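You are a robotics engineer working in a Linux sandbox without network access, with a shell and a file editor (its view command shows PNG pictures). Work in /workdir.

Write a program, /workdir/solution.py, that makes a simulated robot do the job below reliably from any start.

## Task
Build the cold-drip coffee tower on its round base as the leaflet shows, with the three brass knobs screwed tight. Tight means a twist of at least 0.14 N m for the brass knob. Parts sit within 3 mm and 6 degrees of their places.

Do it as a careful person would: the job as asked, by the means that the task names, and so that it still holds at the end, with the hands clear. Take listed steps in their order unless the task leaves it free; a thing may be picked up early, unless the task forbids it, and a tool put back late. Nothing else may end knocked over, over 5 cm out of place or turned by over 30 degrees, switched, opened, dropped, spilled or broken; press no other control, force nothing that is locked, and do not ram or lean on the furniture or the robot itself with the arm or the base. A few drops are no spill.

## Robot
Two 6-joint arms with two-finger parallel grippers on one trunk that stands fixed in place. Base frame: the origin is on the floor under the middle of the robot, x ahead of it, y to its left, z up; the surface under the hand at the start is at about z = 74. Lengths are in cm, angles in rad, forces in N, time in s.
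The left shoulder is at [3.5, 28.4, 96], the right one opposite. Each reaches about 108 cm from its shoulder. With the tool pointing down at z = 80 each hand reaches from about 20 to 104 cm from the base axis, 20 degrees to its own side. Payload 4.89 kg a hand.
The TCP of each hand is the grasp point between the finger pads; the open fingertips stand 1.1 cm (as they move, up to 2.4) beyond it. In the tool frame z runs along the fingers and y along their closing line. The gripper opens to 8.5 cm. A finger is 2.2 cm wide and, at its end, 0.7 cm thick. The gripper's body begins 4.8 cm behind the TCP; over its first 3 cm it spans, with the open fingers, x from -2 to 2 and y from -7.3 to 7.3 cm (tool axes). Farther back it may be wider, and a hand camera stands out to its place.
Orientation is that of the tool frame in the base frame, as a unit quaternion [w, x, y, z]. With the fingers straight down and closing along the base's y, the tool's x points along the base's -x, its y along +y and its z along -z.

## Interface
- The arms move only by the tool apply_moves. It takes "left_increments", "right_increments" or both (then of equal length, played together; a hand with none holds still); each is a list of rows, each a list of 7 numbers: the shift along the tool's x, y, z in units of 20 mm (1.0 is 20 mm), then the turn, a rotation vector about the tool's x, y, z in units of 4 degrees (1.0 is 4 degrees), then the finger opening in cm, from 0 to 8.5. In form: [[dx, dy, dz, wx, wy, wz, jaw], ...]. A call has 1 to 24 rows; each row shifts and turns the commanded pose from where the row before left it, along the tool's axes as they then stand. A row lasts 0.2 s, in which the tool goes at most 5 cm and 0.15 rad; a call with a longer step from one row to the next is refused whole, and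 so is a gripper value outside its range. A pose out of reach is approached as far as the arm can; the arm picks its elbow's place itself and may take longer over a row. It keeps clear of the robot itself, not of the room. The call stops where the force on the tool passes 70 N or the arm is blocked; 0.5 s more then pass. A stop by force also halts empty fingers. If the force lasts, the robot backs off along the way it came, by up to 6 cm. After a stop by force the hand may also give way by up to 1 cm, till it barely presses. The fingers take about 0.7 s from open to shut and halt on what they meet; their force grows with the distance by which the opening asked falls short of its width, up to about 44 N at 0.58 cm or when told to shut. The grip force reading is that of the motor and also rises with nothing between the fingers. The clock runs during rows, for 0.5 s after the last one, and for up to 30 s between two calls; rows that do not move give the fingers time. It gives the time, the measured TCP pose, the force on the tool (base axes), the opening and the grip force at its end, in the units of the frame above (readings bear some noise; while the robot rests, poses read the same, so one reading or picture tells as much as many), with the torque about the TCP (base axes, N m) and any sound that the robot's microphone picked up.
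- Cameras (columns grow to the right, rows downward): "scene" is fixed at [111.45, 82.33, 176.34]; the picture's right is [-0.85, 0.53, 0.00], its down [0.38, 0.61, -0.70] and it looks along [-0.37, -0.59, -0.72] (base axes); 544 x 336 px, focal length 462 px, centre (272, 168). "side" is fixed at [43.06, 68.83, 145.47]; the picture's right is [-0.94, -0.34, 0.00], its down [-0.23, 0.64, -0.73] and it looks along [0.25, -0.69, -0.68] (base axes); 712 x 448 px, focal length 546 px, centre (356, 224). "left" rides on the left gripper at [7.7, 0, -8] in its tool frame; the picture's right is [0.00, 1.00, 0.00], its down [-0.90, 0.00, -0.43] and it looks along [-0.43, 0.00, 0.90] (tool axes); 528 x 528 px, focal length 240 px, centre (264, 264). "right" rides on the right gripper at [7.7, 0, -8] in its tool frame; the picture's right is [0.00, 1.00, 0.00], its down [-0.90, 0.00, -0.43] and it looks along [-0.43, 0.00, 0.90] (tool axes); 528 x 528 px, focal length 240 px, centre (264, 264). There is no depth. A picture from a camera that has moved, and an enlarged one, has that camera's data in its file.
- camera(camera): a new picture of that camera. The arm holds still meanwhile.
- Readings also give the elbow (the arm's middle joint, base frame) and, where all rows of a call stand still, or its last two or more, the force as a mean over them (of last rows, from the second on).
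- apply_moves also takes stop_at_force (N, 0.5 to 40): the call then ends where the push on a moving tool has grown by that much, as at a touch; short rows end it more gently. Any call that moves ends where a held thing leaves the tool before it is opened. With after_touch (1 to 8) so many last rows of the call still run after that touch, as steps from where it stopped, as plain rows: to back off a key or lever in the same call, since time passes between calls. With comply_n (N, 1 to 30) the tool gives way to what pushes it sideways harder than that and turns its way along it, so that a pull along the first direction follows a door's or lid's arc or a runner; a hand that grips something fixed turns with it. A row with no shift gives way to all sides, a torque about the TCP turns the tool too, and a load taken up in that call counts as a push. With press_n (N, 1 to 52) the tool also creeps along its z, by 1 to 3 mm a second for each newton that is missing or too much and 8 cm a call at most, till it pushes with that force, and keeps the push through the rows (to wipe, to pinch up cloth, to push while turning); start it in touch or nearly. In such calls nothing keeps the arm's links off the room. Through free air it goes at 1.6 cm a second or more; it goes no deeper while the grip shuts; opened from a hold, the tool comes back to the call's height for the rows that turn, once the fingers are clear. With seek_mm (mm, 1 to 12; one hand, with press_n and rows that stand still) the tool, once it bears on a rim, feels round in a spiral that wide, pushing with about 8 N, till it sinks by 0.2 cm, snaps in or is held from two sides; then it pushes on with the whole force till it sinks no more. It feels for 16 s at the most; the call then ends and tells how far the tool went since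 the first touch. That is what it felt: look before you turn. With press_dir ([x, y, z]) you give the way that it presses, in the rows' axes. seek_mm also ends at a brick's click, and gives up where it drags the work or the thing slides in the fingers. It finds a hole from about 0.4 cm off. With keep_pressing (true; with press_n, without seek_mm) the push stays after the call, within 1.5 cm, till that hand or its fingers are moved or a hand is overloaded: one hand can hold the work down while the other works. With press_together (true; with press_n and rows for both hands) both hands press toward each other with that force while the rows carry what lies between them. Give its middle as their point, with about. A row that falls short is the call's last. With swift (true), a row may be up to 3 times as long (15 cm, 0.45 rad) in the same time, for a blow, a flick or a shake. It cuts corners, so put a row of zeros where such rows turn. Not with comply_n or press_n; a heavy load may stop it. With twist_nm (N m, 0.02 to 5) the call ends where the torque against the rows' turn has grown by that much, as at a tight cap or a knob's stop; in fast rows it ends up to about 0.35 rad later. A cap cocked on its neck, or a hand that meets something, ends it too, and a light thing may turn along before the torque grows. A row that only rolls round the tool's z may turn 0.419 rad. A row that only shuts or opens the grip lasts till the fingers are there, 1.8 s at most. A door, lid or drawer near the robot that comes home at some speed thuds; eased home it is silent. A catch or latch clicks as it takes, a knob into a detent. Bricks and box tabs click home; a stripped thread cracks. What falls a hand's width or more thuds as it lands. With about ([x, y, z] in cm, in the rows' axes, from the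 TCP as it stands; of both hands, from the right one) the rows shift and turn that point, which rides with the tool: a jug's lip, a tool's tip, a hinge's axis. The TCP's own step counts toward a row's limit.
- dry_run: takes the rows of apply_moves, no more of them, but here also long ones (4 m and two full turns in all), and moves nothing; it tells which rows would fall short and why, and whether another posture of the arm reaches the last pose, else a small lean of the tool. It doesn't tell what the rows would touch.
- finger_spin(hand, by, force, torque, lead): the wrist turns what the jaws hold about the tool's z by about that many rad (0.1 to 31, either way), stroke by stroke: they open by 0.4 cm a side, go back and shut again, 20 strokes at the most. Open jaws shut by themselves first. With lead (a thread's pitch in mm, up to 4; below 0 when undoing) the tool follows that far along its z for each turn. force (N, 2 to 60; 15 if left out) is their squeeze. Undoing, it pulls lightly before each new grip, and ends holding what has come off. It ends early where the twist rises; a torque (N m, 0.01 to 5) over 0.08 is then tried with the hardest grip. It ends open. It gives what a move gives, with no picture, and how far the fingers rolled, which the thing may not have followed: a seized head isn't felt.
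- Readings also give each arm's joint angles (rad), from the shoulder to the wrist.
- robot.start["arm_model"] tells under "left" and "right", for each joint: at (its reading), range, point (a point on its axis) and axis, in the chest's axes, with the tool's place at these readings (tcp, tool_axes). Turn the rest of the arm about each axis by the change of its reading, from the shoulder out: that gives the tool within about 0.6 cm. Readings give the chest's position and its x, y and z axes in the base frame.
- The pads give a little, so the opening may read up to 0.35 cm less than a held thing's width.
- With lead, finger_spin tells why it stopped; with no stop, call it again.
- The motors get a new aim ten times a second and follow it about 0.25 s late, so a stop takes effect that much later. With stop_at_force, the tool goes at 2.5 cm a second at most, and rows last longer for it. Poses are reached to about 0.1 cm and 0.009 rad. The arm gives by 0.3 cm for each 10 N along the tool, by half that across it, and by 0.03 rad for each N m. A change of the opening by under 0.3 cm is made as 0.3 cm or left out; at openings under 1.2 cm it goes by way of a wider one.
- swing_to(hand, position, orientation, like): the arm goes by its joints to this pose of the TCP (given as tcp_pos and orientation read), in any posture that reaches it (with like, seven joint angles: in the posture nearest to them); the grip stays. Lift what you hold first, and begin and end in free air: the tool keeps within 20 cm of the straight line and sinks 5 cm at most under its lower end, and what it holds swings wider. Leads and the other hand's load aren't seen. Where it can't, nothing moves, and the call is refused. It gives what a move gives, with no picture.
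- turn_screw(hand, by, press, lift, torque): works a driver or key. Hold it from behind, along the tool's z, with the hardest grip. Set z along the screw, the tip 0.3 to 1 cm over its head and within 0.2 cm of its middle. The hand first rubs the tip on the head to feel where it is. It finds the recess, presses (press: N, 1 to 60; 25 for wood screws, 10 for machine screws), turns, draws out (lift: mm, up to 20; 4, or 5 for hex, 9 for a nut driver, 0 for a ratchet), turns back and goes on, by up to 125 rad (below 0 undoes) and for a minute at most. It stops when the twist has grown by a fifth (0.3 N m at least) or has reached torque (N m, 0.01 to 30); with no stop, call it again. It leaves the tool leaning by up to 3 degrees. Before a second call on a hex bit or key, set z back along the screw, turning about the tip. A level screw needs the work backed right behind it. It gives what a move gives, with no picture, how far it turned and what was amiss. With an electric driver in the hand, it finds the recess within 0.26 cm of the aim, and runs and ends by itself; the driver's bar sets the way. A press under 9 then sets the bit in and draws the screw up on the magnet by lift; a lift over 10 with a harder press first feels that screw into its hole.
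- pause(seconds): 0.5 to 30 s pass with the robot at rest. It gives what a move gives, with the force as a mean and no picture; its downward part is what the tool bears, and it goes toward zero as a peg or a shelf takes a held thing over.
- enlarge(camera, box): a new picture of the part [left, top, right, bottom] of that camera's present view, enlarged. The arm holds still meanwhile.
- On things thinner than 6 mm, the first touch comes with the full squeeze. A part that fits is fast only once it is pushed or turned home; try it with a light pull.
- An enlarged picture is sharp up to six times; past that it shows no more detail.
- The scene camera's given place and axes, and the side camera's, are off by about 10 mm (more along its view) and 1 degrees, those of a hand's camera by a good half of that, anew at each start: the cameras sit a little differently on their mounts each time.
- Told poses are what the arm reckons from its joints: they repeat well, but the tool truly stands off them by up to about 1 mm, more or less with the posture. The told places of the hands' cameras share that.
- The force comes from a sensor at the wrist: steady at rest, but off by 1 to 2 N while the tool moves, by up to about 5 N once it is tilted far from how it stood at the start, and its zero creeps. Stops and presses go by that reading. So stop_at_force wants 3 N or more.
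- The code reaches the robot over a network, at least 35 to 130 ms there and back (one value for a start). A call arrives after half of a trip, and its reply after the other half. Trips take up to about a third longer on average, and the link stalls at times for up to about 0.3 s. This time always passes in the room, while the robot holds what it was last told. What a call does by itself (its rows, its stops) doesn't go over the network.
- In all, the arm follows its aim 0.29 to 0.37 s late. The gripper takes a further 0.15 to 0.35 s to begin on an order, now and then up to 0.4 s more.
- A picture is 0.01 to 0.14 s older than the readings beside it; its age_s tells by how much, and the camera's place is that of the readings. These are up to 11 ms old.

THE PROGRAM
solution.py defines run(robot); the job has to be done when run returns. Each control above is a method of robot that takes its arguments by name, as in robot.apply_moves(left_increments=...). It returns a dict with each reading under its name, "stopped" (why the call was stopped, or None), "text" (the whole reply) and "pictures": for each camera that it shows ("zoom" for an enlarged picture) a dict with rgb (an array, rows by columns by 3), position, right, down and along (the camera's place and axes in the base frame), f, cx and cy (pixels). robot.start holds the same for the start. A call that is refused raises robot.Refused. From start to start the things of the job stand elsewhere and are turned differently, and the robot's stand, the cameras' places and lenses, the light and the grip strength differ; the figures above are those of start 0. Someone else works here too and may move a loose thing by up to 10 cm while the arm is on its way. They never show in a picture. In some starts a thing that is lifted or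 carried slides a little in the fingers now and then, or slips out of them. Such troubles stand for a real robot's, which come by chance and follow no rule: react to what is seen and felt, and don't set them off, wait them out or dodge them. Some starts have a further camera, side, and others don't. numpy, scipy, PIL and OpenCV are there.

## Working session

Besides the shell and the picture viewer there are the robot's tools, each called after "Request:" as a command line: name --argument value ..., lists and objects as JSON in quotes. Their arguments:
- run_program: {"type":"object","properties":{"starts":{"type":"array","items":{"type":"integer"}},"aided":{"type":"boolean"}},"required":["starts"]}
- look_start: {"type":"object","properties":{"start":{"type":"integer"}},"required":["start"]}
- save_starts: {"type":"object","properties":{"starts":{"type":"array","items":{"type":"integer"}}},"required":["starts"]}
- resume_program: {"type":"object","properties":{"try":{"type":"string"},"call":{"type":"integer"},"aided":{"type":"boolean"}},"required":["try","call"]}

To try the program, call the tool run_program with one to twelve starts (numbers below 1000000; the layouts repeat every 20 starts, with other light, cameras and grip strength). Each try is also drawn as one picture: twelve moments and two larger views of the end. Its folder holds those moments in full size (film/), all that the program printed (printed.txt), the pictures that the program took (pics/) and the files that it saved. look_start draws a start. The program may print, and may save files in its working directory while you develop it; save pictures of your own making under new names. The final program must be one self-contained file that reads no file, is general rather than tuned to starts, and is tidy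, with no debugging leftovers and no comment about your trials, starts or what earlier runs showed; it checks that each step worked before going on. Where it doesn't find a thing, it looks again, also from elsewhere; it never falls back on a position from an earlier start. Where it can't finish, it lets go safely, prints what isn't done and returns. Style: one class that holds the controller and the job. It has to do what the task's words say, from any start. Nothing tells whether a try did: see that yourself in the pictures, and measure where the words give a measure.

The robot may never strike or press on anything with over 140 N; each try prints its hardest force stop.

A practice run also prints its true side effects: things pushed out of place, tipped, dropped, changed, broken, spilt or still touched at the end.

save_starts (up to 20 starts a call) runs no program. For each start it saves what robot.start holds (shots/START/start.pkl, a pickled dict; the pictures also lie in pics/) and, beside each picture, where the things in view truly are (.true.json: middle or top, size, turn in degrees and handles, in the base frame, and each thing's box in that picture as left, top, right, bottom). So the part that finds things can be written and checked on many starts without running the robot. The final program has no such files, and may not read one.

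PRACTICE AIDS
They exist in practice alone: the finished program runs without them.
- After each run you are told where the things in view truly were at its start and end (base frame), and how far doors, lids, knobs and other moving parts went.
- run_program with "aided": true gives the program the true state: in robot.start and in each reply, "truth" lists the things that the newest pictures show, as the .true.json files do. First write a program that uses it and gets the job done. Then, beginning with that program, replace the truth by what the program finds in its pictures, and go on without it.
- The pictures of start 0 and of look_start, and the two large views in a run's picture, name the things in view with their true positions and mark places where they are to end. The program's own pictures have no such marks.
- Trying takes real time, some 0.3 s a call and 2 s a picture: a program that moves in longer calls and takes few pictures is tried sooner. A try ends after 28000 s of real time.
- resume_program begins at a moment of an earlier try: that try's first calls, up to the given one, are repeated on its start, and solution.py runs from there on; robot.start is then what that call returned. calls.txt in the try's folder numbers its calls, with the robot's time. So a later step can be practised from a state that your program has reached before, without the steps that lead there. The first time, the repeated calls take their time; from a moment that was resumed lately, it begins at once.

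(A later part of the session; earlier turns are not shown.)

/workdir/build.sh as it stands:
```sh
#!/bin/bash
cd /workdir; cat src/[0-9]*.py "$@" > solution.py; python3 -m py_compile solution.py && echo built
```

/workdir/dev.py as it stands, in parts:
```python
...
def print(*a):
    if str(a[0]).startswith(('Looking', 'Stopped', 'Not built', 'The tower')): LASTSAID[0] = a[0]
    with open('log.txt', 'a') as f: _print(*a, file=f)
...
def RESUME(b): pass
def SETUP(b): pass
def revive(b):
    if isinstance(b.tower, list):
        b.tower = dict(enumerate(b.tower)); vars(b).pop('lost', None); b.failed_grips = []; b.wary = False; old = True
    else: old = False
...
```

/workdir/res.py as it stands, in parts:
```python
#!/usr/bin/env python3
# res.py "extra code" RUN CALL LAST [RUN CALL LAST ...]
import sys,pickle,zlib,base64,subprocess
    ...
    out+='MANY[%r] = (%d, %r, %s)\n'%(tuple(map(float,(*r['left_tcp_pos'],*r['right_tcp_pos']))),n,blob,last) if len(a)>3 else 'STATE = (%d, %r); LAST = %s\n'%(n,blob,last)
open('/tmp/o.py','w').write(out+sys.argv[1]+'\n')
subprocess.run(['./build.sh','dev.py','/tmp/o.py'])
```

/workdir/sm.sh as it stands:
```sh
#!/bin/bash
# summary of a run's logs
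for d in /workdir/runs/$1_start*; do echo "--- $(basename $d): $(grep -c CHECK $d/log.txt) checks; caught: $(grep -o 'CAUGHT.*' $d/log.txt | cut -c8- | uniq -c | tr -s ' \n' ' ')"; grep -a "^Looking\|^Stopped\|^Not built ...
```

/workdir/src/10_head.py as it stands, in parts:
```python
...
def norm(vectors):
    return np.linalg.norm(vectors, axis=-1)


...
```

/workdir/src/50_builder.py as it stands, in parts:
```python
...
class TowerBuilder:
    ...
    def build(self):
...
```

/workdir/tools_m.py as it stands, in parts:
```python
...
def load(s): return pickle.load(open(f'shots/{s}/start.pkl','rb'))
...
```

```bash
cd /workdir && ls shots | tr '\n' ' '; python3 - <<'E'
import pickle,glob
for s in sorted(int(d.split('/')[1]) for d in glob.glob('shots/*')):
    if s%20 in (0,1,15): r=pickle.load(open(f'shots/{s}/start.pkl','rb')); print(s,r['left_tcp_pos'],r['right_tcp_pos'])
for run in ('018_start295','018_start300'):
    L,S=pickle.load(open(f'runs/{run}/log.pkl','rb')); print(run,L[0][4]['right_tcp_pos'])
E
grep -a -B6 "slipped" runs/01[5678]*/log.txt | grep -a "==\|slipped\|left the\|thud" | grep -av STOCK | cut -c1-210
```

```text
0 1 10 11 12 13 14 15 16 17 18 19 2 3 4 5 6 7 8 9 0 [52.48, 19.59, 107.81] [56.78, -21.34, 103.64]
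1 [61.83, 30.46, 102.3] [53.16, -17.69, 106.88]
15 [69.49, 26.39, 102.04] [65.19, -30.89, 104.21]
018_start295 [65.15, -25.12, 105.4]
018_start300 [53.44, -16.98, 105.99]
runs/017_start296/log.txt-== knob #458 t857 left grade 14.1 pick [76.4 24.7 76.9] lean [-0. -8.] yaw -60 goal [ 76.7   7.2 101.3] yaw -12
runs/017_start296/log.txt-   #467 apply_ {} z96.99 F[1.1, -0.1, -0.6] gap0.00 stopped in row 6 ( stopped in row 6 (left hand): the held thing left the tool; the commanded pose is now the measured one
runs/017_start296/log.txt:Looking again: the knob slipped out of the fingers.
runs/017_start296/log.txt:ended: halt Looking again: the knob slipped out of the fingers.
runs/017_start297/log.txt-== long post #106 t180 left grade 16.2 pick [56.7 16.  89. ] lean [0. 0.] yaw -99 goal [74.3 -3.2 75.4] yaw -2
runs/017_start297/log.txt-   #115 apply_ {} z97.61 F[-0.5, 0.6, 0.2] gap0.00 stopped in row 12  heard: thud | stopped in row 12 (left hand): the held thing left the tool; the commanded pose is now the measured 
runs/017_start297/log.txt:Looking again: the long post slipped out of the fingers.
runs/017_start297/log.txt:ended: halt Looking again: the long post slipped out of the fingers.
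runs/018_start295/log.txt-== short post #310 t537 left grade 15.7 pick [63.2 28.5 86.3] lean [0. 0.] yaw 65 goal [75.8 -5.9 89.3] yaw -66
runs/018_start295/log.txt-   #320 apply_ {} z109.99 F[-0.7, 0.1, 1.2] gap0.00 stopped in row 19  heard: thud | stopped in row 19 (left hand): the held thing left the tool; the commanded pose is now the measured
runs/018_start295/log.txt:Looking again: the short post slipped out of the fingers.
runs/018_start296/log.txt-== shower disk #258 t420 right grade 15.6 pick [ 69.9 -28.4  77. ] lean [-0. -0.] yaw -40 goal [72.8 11.9 95.8] yaw 29
runs/018_start296/log.txt-   #267 apply_ {} z104.98 F[0.4, 0.1, -0.5] gap3.01 stopped in row 10  heard: thud | stopped in row 10 (right hand): the held thing left the tool; the commanded pose is now the measure
runs/018_start296/log.txt:Looking again: the shower disk slipped out of the fingers.
runs/018_start297/log.txt-== basket #236 t376 right grade 16.7 pick [ 52.4 -36.2  80.9] lean [-0. -0.] yaw -0 goal [68.  -3.1 89.9] yaw 18
runs/018_start297/log.txt-   #244 apply_ {} z84.88 F[0.4, 0.4, -0.1] gap3.84 stopped in row 3 ( stopped in row 3 (right hand): the held thing left the tool; the commanded pose is now the measured one
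runs/018_start297/log.txt:Looking again: the basket slipped out of the fingers.
```

Request:
save_starts --starts '[301,302,303,304,305,306,307,308,309,310,311,312,313,314,315,316,317,318,319,320]'

```text
shots/301: start.pkl, pics/000_scene.true.json, pics/000_right.true.json, pics/000_left.true.json, pics/000_side.true.json
shots/302: start.pkl, pics/000_scene.true.json, pics/000_right.true.json, pics/000_left.true.json, pics/000_side.true.json
shots/303: start.pkl, pics/000_scene.true.json, pics/000_right.true.json, pics/000_left.true.json, pics/000_side.true.json
shots/304: start.pkl, pics/000_scene.true.json, pics/000_right.true.json, pics/000_left.true.json, pics/000_side.true.json
shots/305: start.pkl, pics/000_scene.true.json, pics/000_right.true.json, pics/000_left.true.json, pics/000_side.true.json
shots/306: start.pkl, pics/000_scene.true.json, pics/000_right.true.json, pics/000_left.true.json, pics/000_side.true.json
shots/307: start.pkl, pics/000_scene.true.json, pics/000_right.true.json, pics/000_left.true.json, pics/000_side.true.json
shots/308: start.pkl, pics/000_scene.true.json, pics/000_right.true.json, pics/000_left.true.json, pics/000_side.true.json
shots/309: start.pkl, pics/000_scene.true.json, pics/000_right.true.json, pics/000_left.true.json, pics/000_side.true.json
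shots/310: start.pkl, pics/000_scene.true.json, pics/000_right.true.json, pics/000_left.true.json, pics/000_side.true.json
shots/311: start.pkl, pics/000_scene.true.json, pics/000_right.true.json, pics/000_left.true.json, pics/000_side.true.json
shots/312: start.pkl, pics/000_scene.true.json, pics/000_right.true.json, pics/000_left.true.json, pics/000_side.true.json
shots/313: start.pkl, pics/000_scene.true.json, pics/000_right.true.json, pics/000_left.true.json, pics/000_side.true.json
shots/314: start.pkl, pics/000_scene.true.json, pics/000_right.true.json, pics/000_left.true.json, pics/000_side.true.json
shots/315: start.pkl, pics/000_scene.true.json, pics/000_right.true.json, pics/000_left.true.json, pics/000_side.true.json
shots/316: start.pkl, pics/000_scene.true.json, pics/000_right.true.json, pics/000_left.true.json, pics/000_side.true.json
shots/317: start.pkl, pics/000_scene.true.json, pics/000_right.true.json, pics/000_left.true.json, pics/000_side.true.json
shots/318: start.pkl, pics/000_scene.true.json, pics/000_right.true.json, pics/000_left.true.json, pics/000_side.true.json
shots/319: start.pkl, pics/000_scene.true.json, pics/000_right.true.json, pics/000_left.true.json, pics/000_side.true.json
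shots/320: start.pkl, pics/000_scene.true.json, pics/000_right.true.json, pics/000_left.true.json, pics/000_side.true.json
```

```bash
cd /workdir && cat > drops.py <<'E'
#!/usr/bin/env python3
# drops.py "{start: {step: share}}" ["extra code"]  (starts must be in shots/)
import sys,pickle,subprocess
D=eval(sys.argv[1]); out='PLANNED = {}\n'
for s,d in D.items():
    r=pickle.load(open(f'shots/{s}/start.pkl','rb')); out+='PLANNED[%r] = %r\n'%(tuple(map(float,(*r['left_tcp_pos'],*r['right_tcp_pos']))),d)
out+='''def SETUP(b):
    for k, d in PLANNED.items():
        if norm(np.subtract(k, [*b.reading['left_tcp_pos'], *b.reading['right_tcp_pos']])) < 1: DROPS.update(d); print('drops', d)
'''
open('/tmp/o.py','w').write(out+(sys.argv[2] if len(sys.argv)>2 else '')+'\n')
subprocess.run(['./build.sh','dev.py','/tmp/o.py'])
E
chmod +x drops.py
./drops.py "{301:{1:.5,4:.6,8:.5,15:.5},302:{2:.5,6:.8,11:.4,19:.5},303:{3:.6,7:.4,16:.8,20:.5},304:{5:.3,9:.6,14:.5,18:.5},305:{17:.3,18:.7,19:.8,20:.8}}"
```

```text
built
```

Request:
run_program --starts '[301,302,303,304,305,306]'

```text
start 301: the program ran to its end; ended at 3226 s after 1639 calls; force stops 0; side effects: none; picture: runs/023_start301/film.png
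truly, at the start (base frame, cm): tower base middle [66.4, -1.9, 75.2], turned -103.0 degrees; long post middle [63.7, 31.9, 83.2], turned -102.0 degrees; long post middle [62.4, 26.1, 83.2], turned -102.0 degrees; long post middle [61.2, 20.2, 83.2], turned -102.0 degrees; short post middle [57.8, 33.2, 82.4], turned -102.0 degrees; short post middle [56.6, 27.3, 82.4], turned -102.0 degrees; short post middle [55.3, 21.5, 82.4], turned -102.0 degrees; middle shelf middle [76.2, 26.2, 76.3], turned -105.0 degrees; top shelf middle [75.2, -30.1, 76.0], turned -104.0 degrees; cork coaster middle [83.5, 6.0, 74.6], turned -46.0 degrees; drip carafe middle [51.9, -2.8, 77.6], turned -94.0 degrees; funnel lid middle [45.3, -11.2, 74.9], turned 49.0 degrees; brew cylinder middle [52.3, -24.9, 78.3], turned 99.0 degrees; coffee basket middle [43.0, -23.5, 77.3], turned -117.0 degrees; shower disk middle [62.3, -40.9, 74.8], turned 44.0 degrees; water flask middle [47.6, -33.0, 79.0], turned 163.0 degrees
truly, at the end (base frame, cm): tower base middle [66.4, -1.9, 75.2], turned -103.0 degrees; long post middle [72.5, -3.3, 82.6], turned -103.0 degrees; long post middle [64.6, 4.1, 82.6], turned 18.0 degrees; long post middle [62.2, -6.4, 82.6], turned -133.0 degrees; short post middle [46.6, -17.2, 75.0], turned -135.0 degrees; short post middle [56.5, 27.3, 82.4], turned -102.0 degrees; short post middle [55.3, 21.5, 82.4], turned -106.0 degrees; middle shelf middle [66.4, -1.8, 89.6], turned -103.0 degrees; top shelf middle [75.2, -30.1, 76.0], turned -104.0 degrees; cork coaster middle [66.4, -1.9, 76.6], turned -34.0 degrees; drip carafe middle [66.5, -2.4, 80.8], turned -53.0 degrees; funnel lid middle [66.5, -2.4, 84.7], turned 95.0 degrees; brew cylinder middle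 [66.4, -1.9, 91.0], turned 94.0 degrees; coffee basket middle [66.4, -2.0, 93.1], turned -90.0 degrees; shower disk middle [66.3, -2.1, 96.6], turned 71.0 degrees; water flask middle [47.6, -33.0, 79.0], turned 163.0 degrees
ended: last

start 302: the program ran to its end; ended at 3335 s after 1677 calls; force stops 0; side effects: dt short2 is still touched; picture: runs/023_start302/film.png
truly, at the start (base frame, cm): tower base middle [67.5, 10.7, 75.2], turned -81.0 degrees; long post middle [59.3, 38.9, 83.2], turned -78.0 degrees; long post middle [60.5, 33.1, 83.2], turned -78.0 degrees; long post middle [61.8, 27.2, 83.2], turned -78.0 degrees; short post middle [53.4, 37.7, 82.4], turned -78.0 degrees; short post middle [54.7, 31.8, 82.4], turned -78.0 degrees; short post middle [55.9, 25.9, 82.4], turned -78.0 degrees; middle shelf middle [77.5, 42.8, 75.8], turned -86.0 degrees; top shelf middle [90.6, -18.6, 76.1], turned -53.0 degrees; cork coaster middle [85.3, -0.9, 74.6], turned 132.0 degrees; drip carafe middle [54.3, 0.7, 77.6], turned 6.0 degrees; funnel lid middle [54.9, -7.7, 74.9], turned -138.0 degrees; brew cylinder middle [70.9, -6.7, 78.3], turned 9.0 degrees; coffee basket middle [58.3, -36.4, 77.3], turned -127.0 degrees; shower disk middle [62.1, -15.7, 74.8], turned 26.0 degrees; water flask middle [67.8, -34.3, 79.0], turned -39.0 degrees
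truly, at the end (base frame, cm): tower base middle [67.5, 10.7, 75.2], turned -81.0 degrees; long post middle [65.3, 4.9, 82.6], turned -111.0 degrees; long post middle [63.6, 15.5, 82.6], turned -51.0 degrees; long post middle [73.7, 11.7, 82.6], turned 9.0 degrees; short post middle [53.4, 37.7, 82.4], turned -78.0 degrees; short post middle [54.7, 31.8, 82.4], turned -78.0 degrees; short post middle [73.7, 11.9, 98.7], turned 99.0 degrees; middle shelf middle [67.5, 10.7, 89.6], turned -141.0 degrees; top shelf middle [90.6, -18.6, 76.1], turned -53.0 degrees; cork coaster middle [67.5, 10.7, 76.6], turned 142.0 degrees; drip carafe middle [67.5, 10.7, 80.8], turned 20.0 degrees; funnel lid middle [67.5, 10.8, 84.7], turned -127.0 degrees; brew cylinder middle [67.4, 10.7, 91.0], turned 18.0 degrees; coffee basket middle [67.5, 10.7, 93.1], turned -98.0 degrees; shower disk middle [67.5, 10.7, 96.6], turned 36.0 degrees; water flask middle [67.8, -34.3, 79.0], turned -39.0 degrees

start 303: the program ran to its end; ended at 3276 s after 2139 calls; force stops 0; side effects: none; picture: runs/023_start303/film.png
truly, at the start (base frame, cm): tower base middle [72.3, -2.2, 75.2], turned -75.0 degrees; long post middle [61.4, 26.9, 83.2], turned -80.0 degrees; long post middle [62.4, 21.0, 83.2], turned -80.0 degrees; long post middle [63.5, 15.1, 83.2], turned -80.0 degrees; short post middle [55.5, 25.9, 82.4], turned -80.0 degrees; short post middle [56.5, 20.0, 82.4], turned -80.0 degrees; short post middle [57.6, 14.1, 82.4], turned -80.0 degrees; middle shelf middle [79.5, 31.2, 75.9], turned -180.0 degrees; top shelf middle [86.1, -22.7, 76.3], turned 115.0 degrees; cork coaster middle [91.6, 7.6, 74.6], turned -132.0 degrees; drip carafe middle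 [70.4, -20.1, 77.6], turned -67.0 degrees; funnel lid middle [71.5, -36.1, 74.9], turned -136.0 degrees; brew cylinder middle [61.8, -23.8, 78.3], turned -128.0 degrees; coffee basket middle [61.3, -37.8, 77.3], turned -162.0 degrees; shower disk middle [80.9, -50.7, 74.8], turned -22.0 degrees; water flask middle [89.1, -41.0, 79.0], turned 49.0 degrees
truly, at the end (base frame, cm): tower base middle [72.3, -2.2, 75.2], turned -75.0 degrees; long post middle [70.7, -8.2, 82.6], turned -105.0 degrees; long post middle [67.9, 2.1, 82.6], turned -45.0 degrees; long post middle [78.3, -0.6, 82.6], turned 15.0 degrees; short post middle [55.5, 25.8, 82.4], turned -81.0 degrees; short post middle [56.4, 19.8, 82.4], turned -81.0 degrees; short post middle [57.4, 13.9, 82.4], turned -84.0 degrees; middle shelf middle [72.3, -2.2, 89.6], turned 165.0 degrees; top shelf middle [86.1, -22.7, 76.3], turned 115.0 degrees; cork coaster middle [72.3, -2.2, 76.6], turned -151.0 degrees; drip carafe middle [72.3, -2.2, 80.8], turned -72.0 degrees; funnel lid middle [72.3, -2.2, 84.7], turned -105.0 degrees; brew cylinder middle [72.3, -2.2, 91.0], turned -133.0 degrees; coffee basket middle [72.3, -2.1, 93.1], turned -147.0 degrees; shower disk middle [72.4, -2.1, 96.6], turned -8.0 degrees; water flask middle [89.1, -41.0, 79.0], turned 49.0 degrees
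ended: last

start 304: the program ran to its end; ended at 1868 s after 908 calls; force stops 0; side effects: none; picture: runs/023_start304/film.png
truly, at the start (base frame, cm): tower base middle [71.9, 17.1, 75.2], turned -76.0 degrees; long post middle [56.8, 45.6, 83.2], turned -76.0 degrees; long post middle [58.2, 39.7, 83.2], turned -76.0 degrees; long post middle [59.7, 33.9, 83.2], turned -76.0 degrees; short post middle [51.0, 44.1, 82.4], turned -76.0 degrees; short post middle [52.4, 38.3, 82.4], turned -76.0 degrees; short post middle [53.8, 32.5, 82.4], turned -76.0 degrees; middle shelf middle [75.0, 51.0, 75.8], turned -14.0 degrees; top shelf middle [88.5, -5.9, 76.3], turned -99.0 degrees; cork coaster middle [69.4, 32.3, 74.6], turned -79.0 degrees; drip carafe middle [62.3, -3.3, 77.6], turned -90.0 degrees; funnel lid middle [59.2, 7.0, 74.9], turned -97.0 degrees; brew cylinder middle [82.0, -34.6, 78.3], turned -115.0 degrees; coffee basket middle [60.1, -11.9, 77.3], turned -76.0 degrees; shower disk middle [80.5, -25.5, 74.8], turned -62.0 degrees; water flask middle [66.6, -18.1, 79.0], turned 173.0 degrees
truly, at the end (base frame, cm): tower base middle [71.9, 17.1, 75.2], turned -76.0 degrees; long post middle [70.2, 11.1, 82.6], turned -106.0 degrees; long post middle [67.6, 21.5, 82.6], turned -133.0 degrees; long post middle [77.9, 18.6, 82.6], turned 14.0 degrees; short post middle [76.2, 12.6, 95.7], turned -50.0 degrees; short post middle [65.9, 15.6, 95.7], turned 10.0 degrees; short post middle [73.6, 23.0, 95.7], turned -20.0 degrees; middle shelf middle [71.9, 17.1, 89.6], turned -16.0 degrees; top shelf middle [71.9, 17.1, 100.5], turned -136.0 degrees; cork coaster middle [71.9, 17.0, 76.6], turned -125.0 degrees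; drip carafe middle [72.0, 17.1, 80.8], turned -75.0 degrees; funnel lid middle [71.9, 17.1, 84.7], turned -82.0 degrees; brew cylinder middle [71.9, 17.0, 91.0], turned -81.0 degrees; coffee basket middle [71.9, 16.9, 93.1], turned -74.0 degrees; shower disk middle [71.9, 16.9, 96.6], turned -28.0 degrees; water flask middle [71.9, 17.0, 104.0], turned -101.0 degrees

start 305: the program ran to its end; ended at 2914 s after 1918 calls; force stops 0; side effects: none; picture: runs/023_start305/film.png
truly, at the start (base frame, cm): tower base middle [58.2, -3.7, 75.2], turned -104.0 degrees; long post middle [53.7, 28.7, 83.2], turned -88.0 degrees; long post middle [53.9, 22.7, 83.2], turned -88.0 degrees; long post middle [54.2, 16.7, 83.2], turned -88.0 degrees; short post middle [47.7, 28.5, 82.4], turned -88.0 degrees; short post middle [47.9, 22.5, 82.4], turned -88.0 degrees; short post middle [48.2, 16.5, 82.4], turned -88.0 degrees; middle shelf middle [75.7, 20.6, 76.2], turned 118.0 degrees; top shelf middle [77.5, -26.4, 75.9], turned -97.0 degrees; cork coaster middle [81.5, -5.5, 74.6], turned 53.0 degrees; drip carafe middle [64.5, -41.8, 77.6], turned -119.0 degrees; funnel lid middle [49.1, -18.9, 74.9], turned -109.0 degrees; brew cylinder middle [55.1, -27.8, 78.3], turned 6.0 degrees; coffee basket middle [45.7, -36.2, 77.3], turned -106.0 degrees; shower disk middle [59.8, -56.9, 74.8], turned 96.0 degrees; water flask middle [54.4, -45.0, 79.0], turned -128.0 degrees
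truly, at the end (base frame, cm): tower base middle [58.2, -3.7, 75.2], turned -104.0 degrees; long post middle [64.3, -5.1, 82.6], turned -103.0 degrees; long post middle [54.0, -8.2, 82.6], turned -43.0 degrees; long post middle [56.5, 2.2, 82.6], turned -73.0 degrees; short post middle [47.7, 28.5, 82.4], turned -88.0 degrees; short post middle [47.9, 22.5, 82.4], turned -88.0 degrees; short post middle [48.0, 16.4, 82.4], turned -90.0 degrees; middle shelf middle [58.3, -3.7, 89.6], turned 136.0 degrees; top shelf middle [77.5, -26.4, 75.9], turned -97.0 degrees; cork coaster middle [58.2, -3.7, 76.6], turned 39.0 degrees; drip carafe middle [58.3, -3.7, 80.8], turned -93.0 degrees; funnel lid middle [58.3, -3.7, 84.7], turned -83.0 degrees; brew cylinder middle [58.3, -3.7, 91.0], turned 12.0 degrees; coffee basket middle [58.3, -3.7, 93.1], turned -80.0 degrees; shower disk middle [58.3, -3.7, 96.6], turned 142.0 degrees; water flask middle [54.4, -45.0, 79.0], turned -128.0 degrees
ended: last

start 306: the program ran to its end; ended at 1195 s after 599 calls; force stops 0; side effects: none; picture: runs/023_start306/film.png
truly, at the start (base frame, cm): tower base middle [68.2, -17.4, 75.2], turned -105.0 degrees; long post middle [65.9, 14.6, 83.2], turned -93.0 degrees; long post middle [65.6, 8.6, 83.2], turned -93.0 degrees; long post middle [65.3, 2.6, 83.2], turned -93.0 degrees; short post middle [59.9, 14.9, 82.4], turned -93.0 degrees; short post middle [59.6, 8.9, 82.4], turned -93.0 degrees; short post middle [59.3, 2.9, 82.4], turned -93.0 degrees; middle shelf middle [88.7, 5.3, 76.3], turned -126.0 degrees; top shelf middle [76.2, -45.6, 75.8], turned 136.0 degrees; cork coaster middle [85.2, -16.5, 74.6], turned 133.0 degrees; drip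 carafe middle [57.2, -32.9, 77.6], turned -102.0 degrees; funnel lid middle [48.8, -31.2, 74.9], turned -120.0 degrees; brew cylinder middle [56.1, -43.3, 78.3], turned -102.0 degrees; coffee basket middle [65.0, -63.3, 77.3], turned 168.0 degrees; shower disk middle [48.9, -40.8, 74.8], turned 76.0 degrees; water flask middle [58.1, -53.2, 79.0], turned -102.0 degrees
truly, at the end (base frame, cm): tower base middle [68.2, -17.4, 75.2], turned -105.0 degrees; long post middle [74.1, -19.0, 82.6], turned -106.0 degrees; long post middle [63.8, -21.8, 82.6], turned -46.0 degrees; long post middle [66.6, -11.4, 82.6], turned -74.0 degrees; short post middle [69.8, -23.4, 95.7], turned -169.0 degrees; short post middle [62.2, -15.8, 95.7], turned -19.0 degrees; short post middle [72.6, -13.0, 95.7], turned -49.0 degrees; middle shelf middle [68.2, -17.4, 89.6], turned -165.0 degrees; top shelf middle [68.2, -17.4, 100.5], turned -165.0 degrees; cork coaster middle [68.2, -17.4, 76.6], turned 138.0 degrees; drip carafe middle [68.3, -17.3, 80.8], turned -97.0 degrees; funnel lid middle [68.3, -17.3, 84.7], turned -115.0 degrees; brew cylinder middle [68.2, -17.5, 91.0], turned -57.0 degrees; coffee basket middle [68.1, -17.4, 93.1], turned -148.0 degrees; shower disk middle [68.1, -17.4, 96.6], turned 101.0 degrees; water flask middle [68.2, -17.4, 104.0], turned -78.0 degrees
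```

```bash
cd /workdir; ./sm.sh 023 14 | cut -c1-130; grep -a -n "== short post" runs/023_start305/log.txt | head -2; grep -a -m1 -A40 "== short post" runs/023_start305/log.txt | cut -c1-150
```

```text
--- 023_start301: 10 checks; caught:  1 brew cylinder 142 short post 
Looking again: the coaster slipped out of the fingers.
Looking again: the long post slipped out of the fingers.
    SLID hand long post q0.94 mm[ 1.3  0.3 -3.1] r[ 0.   0.4 -0. ]
Looking again: the brew cylinder slipped out of the fingers.
Looking again: the short post would not enter its seat.
Looking again: the short post slipped out of the fingers.
    SLID hand short post q0.87 mm[-4.6 -0.5 -3.3] r[ 0.1  1.3 -0.1]
Looking again: the short post would not enter its seat.
Looking again: the short post slipped out of the fingers.
    SLID hand short post q0.87 mm[-2.9 -0.4 -3.5] r[ 0.   1.2 -0.1]
Looking again: the short post would not go home.
    SLID hand short post q0.86 mm[-2.4  0.1 -3.1] r[ 0.1  1.  -0.1]
Looking again: the short post would not go home.
ended: last
--- 023_start302: 10 checks; caught:  143 short post 
Looking again: the knob slipped out of the fingers.
Looking again: the carafe is not where it was.
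Looking again: the carafe slipped out of the fingers.
Looking again: the long post slipped out of the fingers.
Looking again: the short post slipped out of the fingers.
    SLID hand short post q0.90 mm[-2.8  0.  -2.6] r[0.  1.1 0. ]
    SLID hand short post q0.91 mm[-3.5 -0.1 -3.3] r[0.  0.8 0. ]
Looking again: the short post would not go home.
    SLID hand short post q0.91 mm[-2.4 -0.  -4.2] r[0. 1. 0.]
    SLID hand short post q0.87 mm[-2.7  0.2 -3.7] r[0.  1.1 0. ]
Looking again: the short post would not go home.
    SLID hand short post q0.82 mm[1.3 0.4 1.1] r[-0.  -4.6  0.1]
    SLID hand short post q0.88 mm[2.1 0.1 2.5] r[-0.  -0.2  0.1]
Looking again: the short post would not enter its seat.
--- 023_start303: 10 checks; caught:  1 brew cylinder 260 short post 
Looking again: the coaster is not where it was.
Looking again: the funnel slipped out of the fingers.
Looking again: the middle shelf slipped out of the fingers.
Looking again: the short post would not enter its seat.
    SLID hand short post q0.93 mm[ 2.2 -0.3 -2.3] r[-0.1  0.  -0. ]
Looking again: the short post would not enter its seat.
ended: last
calls 2139 real 6860 s cpu 237
--- 023_start304: 20 checks; caught: 
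Looking again: the long post slipped out of the fingers.
    SLID hand brew cylinder q0.66 mm[-0.7  0.6 -2.8] r[-0.1 -0.2  0. ]
Looking again: the basket slipped out of the fingers.
Looking again: the basket is not where it was.
Looking again: the top shelf slipped out of the fingers.
    SLID hand knob q0.90 mm[ 2.4  0.3 -2.1] r[0.  0.8 0. ]
Looking again: the flask slipped out of the fingers.
The tower is built and its knobs are tight.
calls 908 real 4111 s cpu 245
--- 023_start305: 10 checks; caught:  260 short post 
    SLID hand brew cylinder q0.66 mm[ 2.3 -0.3 -2.2] r[-0.3  0.5 -0. ]
Looking again: the short post would not enter its seat.
ended: last
calls 1918 real 6206 s cpu 180
--- 023_start306: 20 checks; caught: 
    SLID hand long post q0.85 mm[ 1.  -0.2 -2.8] r[-0.2  0.2  0. ]
    SLID hand brew cylinder q0.66 mm[ 2.   0.5 -1.8] r[-0.1  0.3  0. ]
    SLID hand short post q0.83 mm[ 1.4 -0.3 -2.7] r[-0.1 -0.1 -0. ]
    SLID hand short post q0.88 mm[ 1.9 -0.3 -2.1] r[-0.2  0.1 -0. ]
    SLID hand flask lid q0.72 mm[-0.2  0.4 -2.6] r[-0.1  1.2  0. ]
The tower is built and its knobs are tight.
calls 599 real 2975 s cpu 100
176:== short post #266 t447 cpu48 left grade 16.0 pick [48.2 16.5 86.3] lean [0. 0.] yaw -88 goal [56.5  2.2 89.3] axis [-0.  0.  1.] lean [ 0. -0.] yaw -74
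354:== short post #604 t955 cpu77 left grade 16.0 pick [48.2 16.4 86.3] lean [0. 0.] yaw -88 goal [56.5  2.2 89.2] axis [-0.  0.  1.] lean [ 0. -0.] yaw -74
== short post #266 t447 cpu48 left grade 16.0 pick [48.2 16.5 86.3] lean [0. 0.] yaw -88 goal [56.5  2.2 89.3] axis [-0.  0.  1.] lean [ 0. -0.] yaw -
      fit short post [268] q0.93 d[ 0.25 -0.27  0.  ] r[ 0.  -0.  -0.2]
      fit short post [271] q0.94 d[-0.03 -0.42  0.  ] r[ 0.  -0.  -0.3]
      gap 2.00 F[-0.2, 0.1, 0.7]
      joint middle shelf [276, 277] q0.92 d[ 0.87 -0.2   0.38] r[-0. -0. -0.] 
      joint short post [276, 277] q0.85 d[-0.02 -0.02  0.13] r[-0.  0.  0.] 0.92
         hand short post q0.85 mm[ 0.3 -0.1 -0.2] r[ 0.1  0.5 -0. ]
      joint middle shelf [279, 280] q0.94 d[-0.29  0.22 -0.05] r[-0. -0.  0.] 
      joint short post [279, 280] q0.90 d[-0.05  0.67  0.87] r[-0.4 -0.1 -0. ] 0.93
         hand short post q0.90 mm[ 1.3  0.2 -0.9] r[ 0.  -0.4 -0. ]
   #282 apply_ {'stop_at_force': 5.0} z100.45 F[0.2, 0.0, 1.0] gap2.00 stopped in row 16  
      over seat 0.80 CAUGHT short post
      joint middle shelf [284, 285] q0.93 d[ 0.36 -0.23 -0.07] r[-0. -0.  0.] 
      joint short post [284, 285] q0.88 d[0.04 0.2  0.19] r[0.1 0.  0. ] 0.93
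         hand short post q0.88 mm[-0.4  0.4 -0.1] r[-0.1  0.2 -0. ]
      joint middle shelf [287, 288] q0.94 d[-0.27  0.05 -0.12] r[-0. -0. -0.] 
      joint short post [287, 288] q0.90 d[-0.34  0.09  0.35] r[-0.3 -0.   0. ] 0.94
         hand short post q0.90 mm[ 0.6 -0.2 -0.4] r[ 0.  -0.3 -0. ]
   #290 apply_ {'stop_at_force': 5.0} z100.46 F[0.0, -0.1, 0.8] gap2.00 stopped in row 14  
      over seat 0.84 CAUGHT short post
   #294 apply_ {'stop_at_force': 5.0} z100.49 F[-0.1, -0.1, 1.0] gap2.00 stopped in row 14  
      over seat 0.87 CAUGHT short post
   #300 apply_ {'stop_at_force': 5.0} z100.46 F[-0.1, 0.1, 0.4] gap2.00 stopped in row 14  
      over seat 0.84 CAUGHT short post
   #303 apply_ {'stop_at_force': 5.0} z100.45 F[0.2, 0.4, 0.7] gap2.00 stopped in row 14  
      over seat 0.83 CAUGHT short post
   #307 apply_ {'stop_at_force': 5.0} z100.46 F[0.0, 0.3, 0.6] gap2.00 stopped in row 15  
      over seat 0.84 CAUGHT short post
   #311 apply_ {'stop_at_force': 5.0} z100.48 F[-0.5, 0.8, 0.3] gap2.00 stopped in row 15  
      over seat 0.86 CAUGHT short post
   #317 apply_ {'stop_at_force': 5.0} z100.47 F[0.1, 0.6, 0.4] gap2.00 stopped in row 16  
      over seat 0.85 CAUGHT short post
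      joint middle shelf [319, 320] q0.94 d[ 0.11 -0.27 -0.31] r[-0. -0.  0.] 
      joint short post [319, 320] q0.88 d[0.03 0.03 0.08] r[-0.1 -0.1 -0. ] 0.93
         hand short post q0.88 mm[0.  0.  0.4] r[-0.1 -0.2  0. ]
      joint middle shelf [322, 323] q0.94 d[-0.11 -0.1   0.02] r[-0. -0.  0.] 
      joint short post [322, 323] q0.87 d[-0.05 -0.23  0.37] r[-0. -0.  0.] 0.94
         hand short post q0.87 mm[-0.1 -0.1 -0.4] r[-0. -0. -0.]
   #328 apply_ {'stop_at_force': 5.0} z100.46 F[-0.3, -0.3, 0.9] gap2.00 stopped in row 12  
      over seat 0.83 CAUGHT short post
   #333 apply_ {'stop_at_force': 5.0} z100.48 F[0.4, -0.4, 0.4] gap2.00 stopped in row 15  
```

```bash
cd /workdir && for s in 301 302; do echo "--- $s"; awk '/== short post/{exit} {print}' runs/023_start$s/log.txt | grep -a "FORCED\|NEAR\|RELOC\|DRAG\|NO WAY\|^Looking\|inspect\|CHECK carafe\|^==\|tower moved" | sed 's/ cpu[ 0-9]*//; s/  */ /g' | cut -c1-150; done
```

```text
--- 301
 RELOCATE at 38 knob mid[83.8 -5.2 75.2] axis[-0. -0. 1.] q0.77
== knob #39 t98right grade 17.0 pick [83.8 -5.2 76.7] lean [ 0. -0.] yaw 20 goal [ 59.2 -52. 74. ] axis [0. 0. 1.] lean [0. 0.] yaw -60
 NEAR [ 59.2 -52. 74. ] [59, 61, 63] knob mid[ 59.3 -51.9 75.2] axis[-0. -0. 1.] q0.89
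 RELOCATE at 63 knob mid[77.6 -6. 75.2] axis[-0. 0. 1.] q0.37
== knob #64 t147right grade 16.7 pick [77.6 -6. 76.7] lean [ 0. -0.] yaw -20 goal [ 71.2 -53. 74. ] axis [0. 0. 1.] lean [0. 0.] yaw -60
 NEAR [ 71.2 -53. 74. ] [84, 86, 88] knob mid[ 71.3 -52.9 75.2] axis[ 0. -0. 1.] q0.90
== coaster #89 t198left grade 16.3 pick [83.5 6.1 76.4] lean [-0. 0.] yaw -20 goal [66.4 -1.8 76. ] axis [0. 0. 1.] lean [0. 0.] yaw -13
FORCED DROP coaster row 5 of 13 [73. 1. 83.]
Looking again: the coaster slipped out of the fingers.
tower moved [0. 0. 0.]
 NEAR [89.5 -7.5 74. ] [119, 121, 123] coaster mid[90.4 -8.4 76.8] axis[ 0.84 -0.13 0.52] q0.44
 NEAR [70.5 -0.2 74. ] [126, 128, 130] coaster mid[69.7 -0.4 76.9] axis[ 0. -0. 1.] q0.94
== coaster #131 t288right grade 15.7 pick [69.7 -0.4 78.7] lean [0. 0.] yaw 20 goal [66.4 -1.8 76. ] axis [0. 0. 1.] lean [0. 0.] yaw 27
== carafe #155 t321left grade 17.4 pick [51.8 -2.8 80.6] lean [0. 0.] yaw -40 goal [66.4 -1.9 77.2] axis [-0. -0. 1.] lean [ 0. -0.] yaw -13
 CHECK carafe q0.81 mm[0.12 0.17 0.73] lean 0.0 
== funnel #177 t349left grade 16.4 pick [ 45.4 -11.2 76.9] lean [-0. -0.] yaw -40 goal [66.3 -1.9 83.8] axis [0. 0. 1.] lean [0. 0.] yaw -13
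== long post #201 t382left grade 15.4 pick [62.3 26.1 89. ] lean [0. 0.] yaw -12 goal [64.5 4.1 75.3] axis [-0. -0. 1.] lean [0. 0.] yaw -73
FORCED DROP long post row 14 of 24 [ 64. 10. 107.]
Looking again: the long post slipped out of the fingers.
tower moved [0. 0. 0.]
 inspect coaster q0.85 mm[ 0.21 -0.03 0.38] lean 0.0 
 inspect carafe q0.72 mm[ 0.09 -0.06 0.53] lean 0.0 
 inspect funnel q0.71 mm[0.32 0.37 0.41] lean 0.0 
 NEAR [61.2 13.3 74. ] [237, 239, 241] long post mid[59.7 14.4 76.8] axis[-0.35 0.89 0.3 ] q0.77
== long post #243 t480right grade 4.4 pick [58.8 15.8 79.1] lean [12. 54.] yaw -66 goal [64.6 4. 75.3] axis [-0. -0. 1.] lean [ 0. -53.] yaw 17
== long post #267 t532left grade 16.4 pick [61.1 20.2 89. ] lean [0. 0.] yaw -12 goal [62.1 -6.4 75.3] axis [-0. -0. 1.] lean [ 0. -0.] yaw -43
== long post #288 t566left grade 17.3 pick [63.6 31.9 89. ] lean [0. 0.] yaw -12 goal [72.4 -3.3 75.2] axis [-0. -0. 1.] lean [ 0. -0.] yaw -13
== middle shelf #314 t606left grade 17.4 pick [74.9 21.4 77.8] lean [-0. 0.] yaw -15 goal [66.4 -1.9 88.9] axis [0. 0. 1.] lean [0. 0.] yaw -13
== brew cylinder #339 t649right grade 17.4 pick [ 52.3 -24.9 82. ] lean [0. 0.] yaw 20 goal [66.3 -1.9 86.8] axis [0. 0. 1.] lean [0. 0.] yaw 27
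FORCED DROP brew cylinder row 9 of 18 [ 56. -19. 104.]
Looking again: the brew cylinder slipped out of the fingers.
tower moved [0. 0. 0.]
 NEAR [ 56.2 -23.2 74. ] [368, 370, 372] brew cylinder mid[ 56. -25.1 77. ] axis[-0.19 -0.96 0.18] q0.44
 NEAR [ 86.5 -69.5 74. ] [375, 377, 379] brew cylinder mid[ 84.2 -67.6 81.9] axis[ 0.45 0.36 -0.82] q0.20
 NEAR [51. 49.5 74. ] [382, 384, 386] brew cylinder mid[46.1 54.6 80.5] axis[ 0.8 -0.19 0.57] q0.17
 NEAR [66.3 -1.9 90.3] [389, 391, 393] brew cylinder mid[74.8 -4.3 94.9] axis[ 0.74 -0.13 0.66] q0.29
 NEAR [66.3 -1.9 76.3] [395, 397, 399] brew cylinder mid[75.7 -5. 79.8] axis[ 0. -1. -0.05] q0.32
 NEAR [ 75.4 -30.1 76.6] [404, 406, 408] brew cylinder mid[ 80.1 -29.3 84.7] axis[ 0.82 -0.17 0.55] q0.19
 RELOCATE at 408 brew cylinder mid[ 56. -25.1 77. ] axis[-0.19 -0.96 0.18] q0.44
== brew cylinder #409 t924right grade 7.8 pick [ 55.9 -27.7 78.6] lean [ 21. -18.] yaw 72 goal [ 48.5 -55.5 74. ] axis [0. 0. 1.] lean [ 0. 60.] yaw -
 NEAR [ 48.5 -55.5 74. ] [431, 433, 435] brew cylinder mid[ 48.6 -55.4 78.3] axis[ 0. -0. 1.] q0.62
== brew cylinder #436 t991right grade 17.4 pick [ 48.6 -55.4 82. ] lean [-0. 0.] yaw -20 goal [66.3 -1.9 86.8] axis [0. 0. 1.] lean [0. 0.] yaw 27
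== basket #467 t1044left grade 16.6 pick [ 42.9 -23.5 80.9] lean [-0. 0.] yaw -40 goal [66.3 -1.9 89.9] axis [0. 0. 1.] lean [0. 0.] yaw -13
== shower disk #494 t1095right grade 16.5 pick [ 62.4 -40.9 77. ] lean [-0. 0.] yaw 0 goal [66.3 -2. 95.8] axis [0. 0. 1.] lean [0. 0.] yaw 27
--- 302
 RELOCATE at 39 knob mid[87. 10.4 75.2] axis[-0. 0. 1.] q0.76
== knob #40 t101right grade 13.8 pick [86.5 10.2 76.9] lean [ -0. -16.] yaw 20 goal [ 82. -40.6 74. ] axis [0. 0. 1.] lean [ 0. -16.] yaw -60
 NEAR [ 82. -40.6 74. ] [58, 60, 62] knob mid[ 82. -40.5 75.2] axis[0. 0. 1.] q0.87
 RELOCATE at 62 knob mid[80.6 15.6 75.2] axis[-0. 0. 1.] q0.32
== knob #63 t150left grade 17.0 pick [80.6 15.6 76.7] lean [-0. -0.] yaw -0 goal [84.5 67.9 74. ] axis [0. 0. 1.] lean [0. 0.] yaw 60
Looking again: the knob slipped out of the fingers.
tower moved [0. 0. 0.]
 NEAR [81.2 61.9 74. ] [94, 96, 98] knob mid[81.6 62. 74.8] axis[ 0.65 0.23 -0.72] q0.57
== coaster #99 t223left grade 16.0 pick [85.3 -0.9 76.4] lean [-0. 0.] yaw -20 goal [67.4 10.7 76. ] axis [0. 0. 1.] lean [0. 0.] yaw -11
== carafe #122 t254left grade 17.4 pick [54.2 0.6 80.6] lean [0. 0.] yaw -20 goal [67.4 10.7 77.2] axis [-0. -0. 1.] lean [ 0. -0.] yaw -11
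Looking again: the carafe is not where it was.
tower moved [0. 0. 0.]
 inspect coaster q0.86 mm[-0.24 0.12 0.38] lean 0.0 
 NEAR [51.5 5.9 74. ] [146, 148, 150] carafe mid[51.5 6.1 77.6] axis[-0. -0. 1.] q0.65
== carafe #151 t320left grade 17.4 pick [51.5 6.1 80.6] lean [ 0. -0.] yaw -20 goal [67.4 10.7 77.2] axis [-0. -0. 1.] lean [ 0. -0.] yaw -11
FORCED DROP carafe row 4 of 12 [59. 8. 88.]
Looking again: the carafe slipped out of the fingers.
tower moved [0. 0. 0.]
 inspect coaster q0.80 mm[-0.17 0.12 0.35] lean 0.0 
 NEAR [37.2 60.6 74. ] [183, 185, 187] carafe mid[42.5 61.4 78.8] axis[-0.83 -0.08 -0.55] q0.29
 NEAR [62.2 9.1 74. ] [192, 194, 196] carafe mid[61.9 9.1 80. ] axis[-0. -0. 1.] q0.68
== carafe #197 t430left grade 17.5 pick [61.9 9.1 83. ] lean [ 0. -0.] yaw -20 goal [67.4 10.8 77.2] axis [-0. -0. 1.] lean [ 0. -0.] yaw -11
 CHECK carafe q0.83 mm[-0.54 0.01 0.71] lean 0.0 
== funnel #218 t462right grade 16.4 pick [54.8 -7.7 76.9] lean [ 0. -0.] yaw 20 goal [67.4 10.7 83.7] axis [0. 0. 1.] lean [0. 0.] yaw 29
== long post #242 t498left grade 16.2 pick [61.7 27.2 89. ] lean [0. 0.] yaw -78 goal [73.6 11.7 75.2] axis [-0. -0. 1.] lean [ 0. -0.] yaw 9
== long post #267 t538left grade 16.0 pick [60.5 33. 89. ] lean [0. 0.] yaw -78 goal [63.5 15.5 75.2] axis [-0. -0. 1.] lean [0. 0.] yaw -51
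== long post #288 t570left grade 16.3 pick [59.2 38.9 89. ] lean [0. 0.] yaw 12 goal [65.2 5. 75.2] axis [-0. -0. 1.] lean [ 0. -0.] yaw -21
FORCED DROP long post row 18 of 26 [ 62. 5. 103.]
Looking again: the long post slipped out of the fingers.
tower moved [0. 0. 0.]
 inspect coaster q0.72 mm[-0.31 0.21 0.36] lean 0.0 
 inspect carafe q0.66 mm[0.38 0.18 0.57] lean 0.0 
 inspect funnel q0.73 mm[0.43 0.07 0.05] lean 0.0 
 inspect long post q0.90 mm[ 0.13 -0.04 0.7 ] lean 0.0 
 inspect long post q0.80 mm[-0.77 0.63 0.16] lean 0.0 
 NEAR [49. 30.4 74. ] [329, 331, 333] long post mid[51.7 27. 84.1] axis[-0.41 -0.04 0.91] q0.17
 NEAR [65.2 -2.4 74. ] [338, 340, 342] long post mid[63.9 2.2 83.2] axis[ 0.04 -0.08 1. ] q0.26
 NEAR [68.8 32.1 74. ] [345, 347, 349] long post mid[69.8 37.8 81.2] axis[-0.25 -0.14 0.96] q0.20
 NEAR [67.4 10.8 76.3] [354, 356, 358] long post mid[63.2 6.4 83.8] axis[-0.1 -0.25 0.96] q0.39
 NEAR [ 90.5 -18.7 76.8] [361, 363, 365] long post mid[ 82.5 -16.2 84.8] axis[-0.16 0.07 0.98] q0.24
 NEAR [77.6 42.8 76.4] [368, 370, 372] long post mid[77.5 43.7 82.3] axis[-0.44 -0.52 0.73] q0.28
== long post #373 t890left grade 16.0 pick [62.6 5. 89.4] lean [16. 1.] yaw -27 goal [65.2 5. 75.2] axis [-0. -0. 1.] lean [ 0. -0.] yaw -21
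== middle shelf #400 t928left grade 17.0 pick [74.1 46.5 76.6] lean [-5. 6.] yaw 44 goal [67.4 10.7 88.9] axis [0. 0. 1.] lean [0. 0.] yaw -11
== brew cylinder #425 t971right grade 17.5 pick [70.9 -6.7 82. ] lean [-0. 0.] yaw 20 goal [67.4 10.8 86.8] axis [0. 0. 1.] lean [0. 0.] yaw 29
== basket #448 t1009right grade 16.7 pick [ 58.2 -36.4 80.9] lean [-0. 0.] yaw -0 goal [67.4 10.7 89.8] axis [0. 0. 1.] lean [0. 0.] yaw 29
== shower disk #475 t1058right grade 16.5 pick [ 62.1 -15.7 77. ] lean [-0. -0.] yaw 20 goal [67.4 10.6 95.8] axis [0. 0. 1.] lean [0. 0.] yaw 29
```

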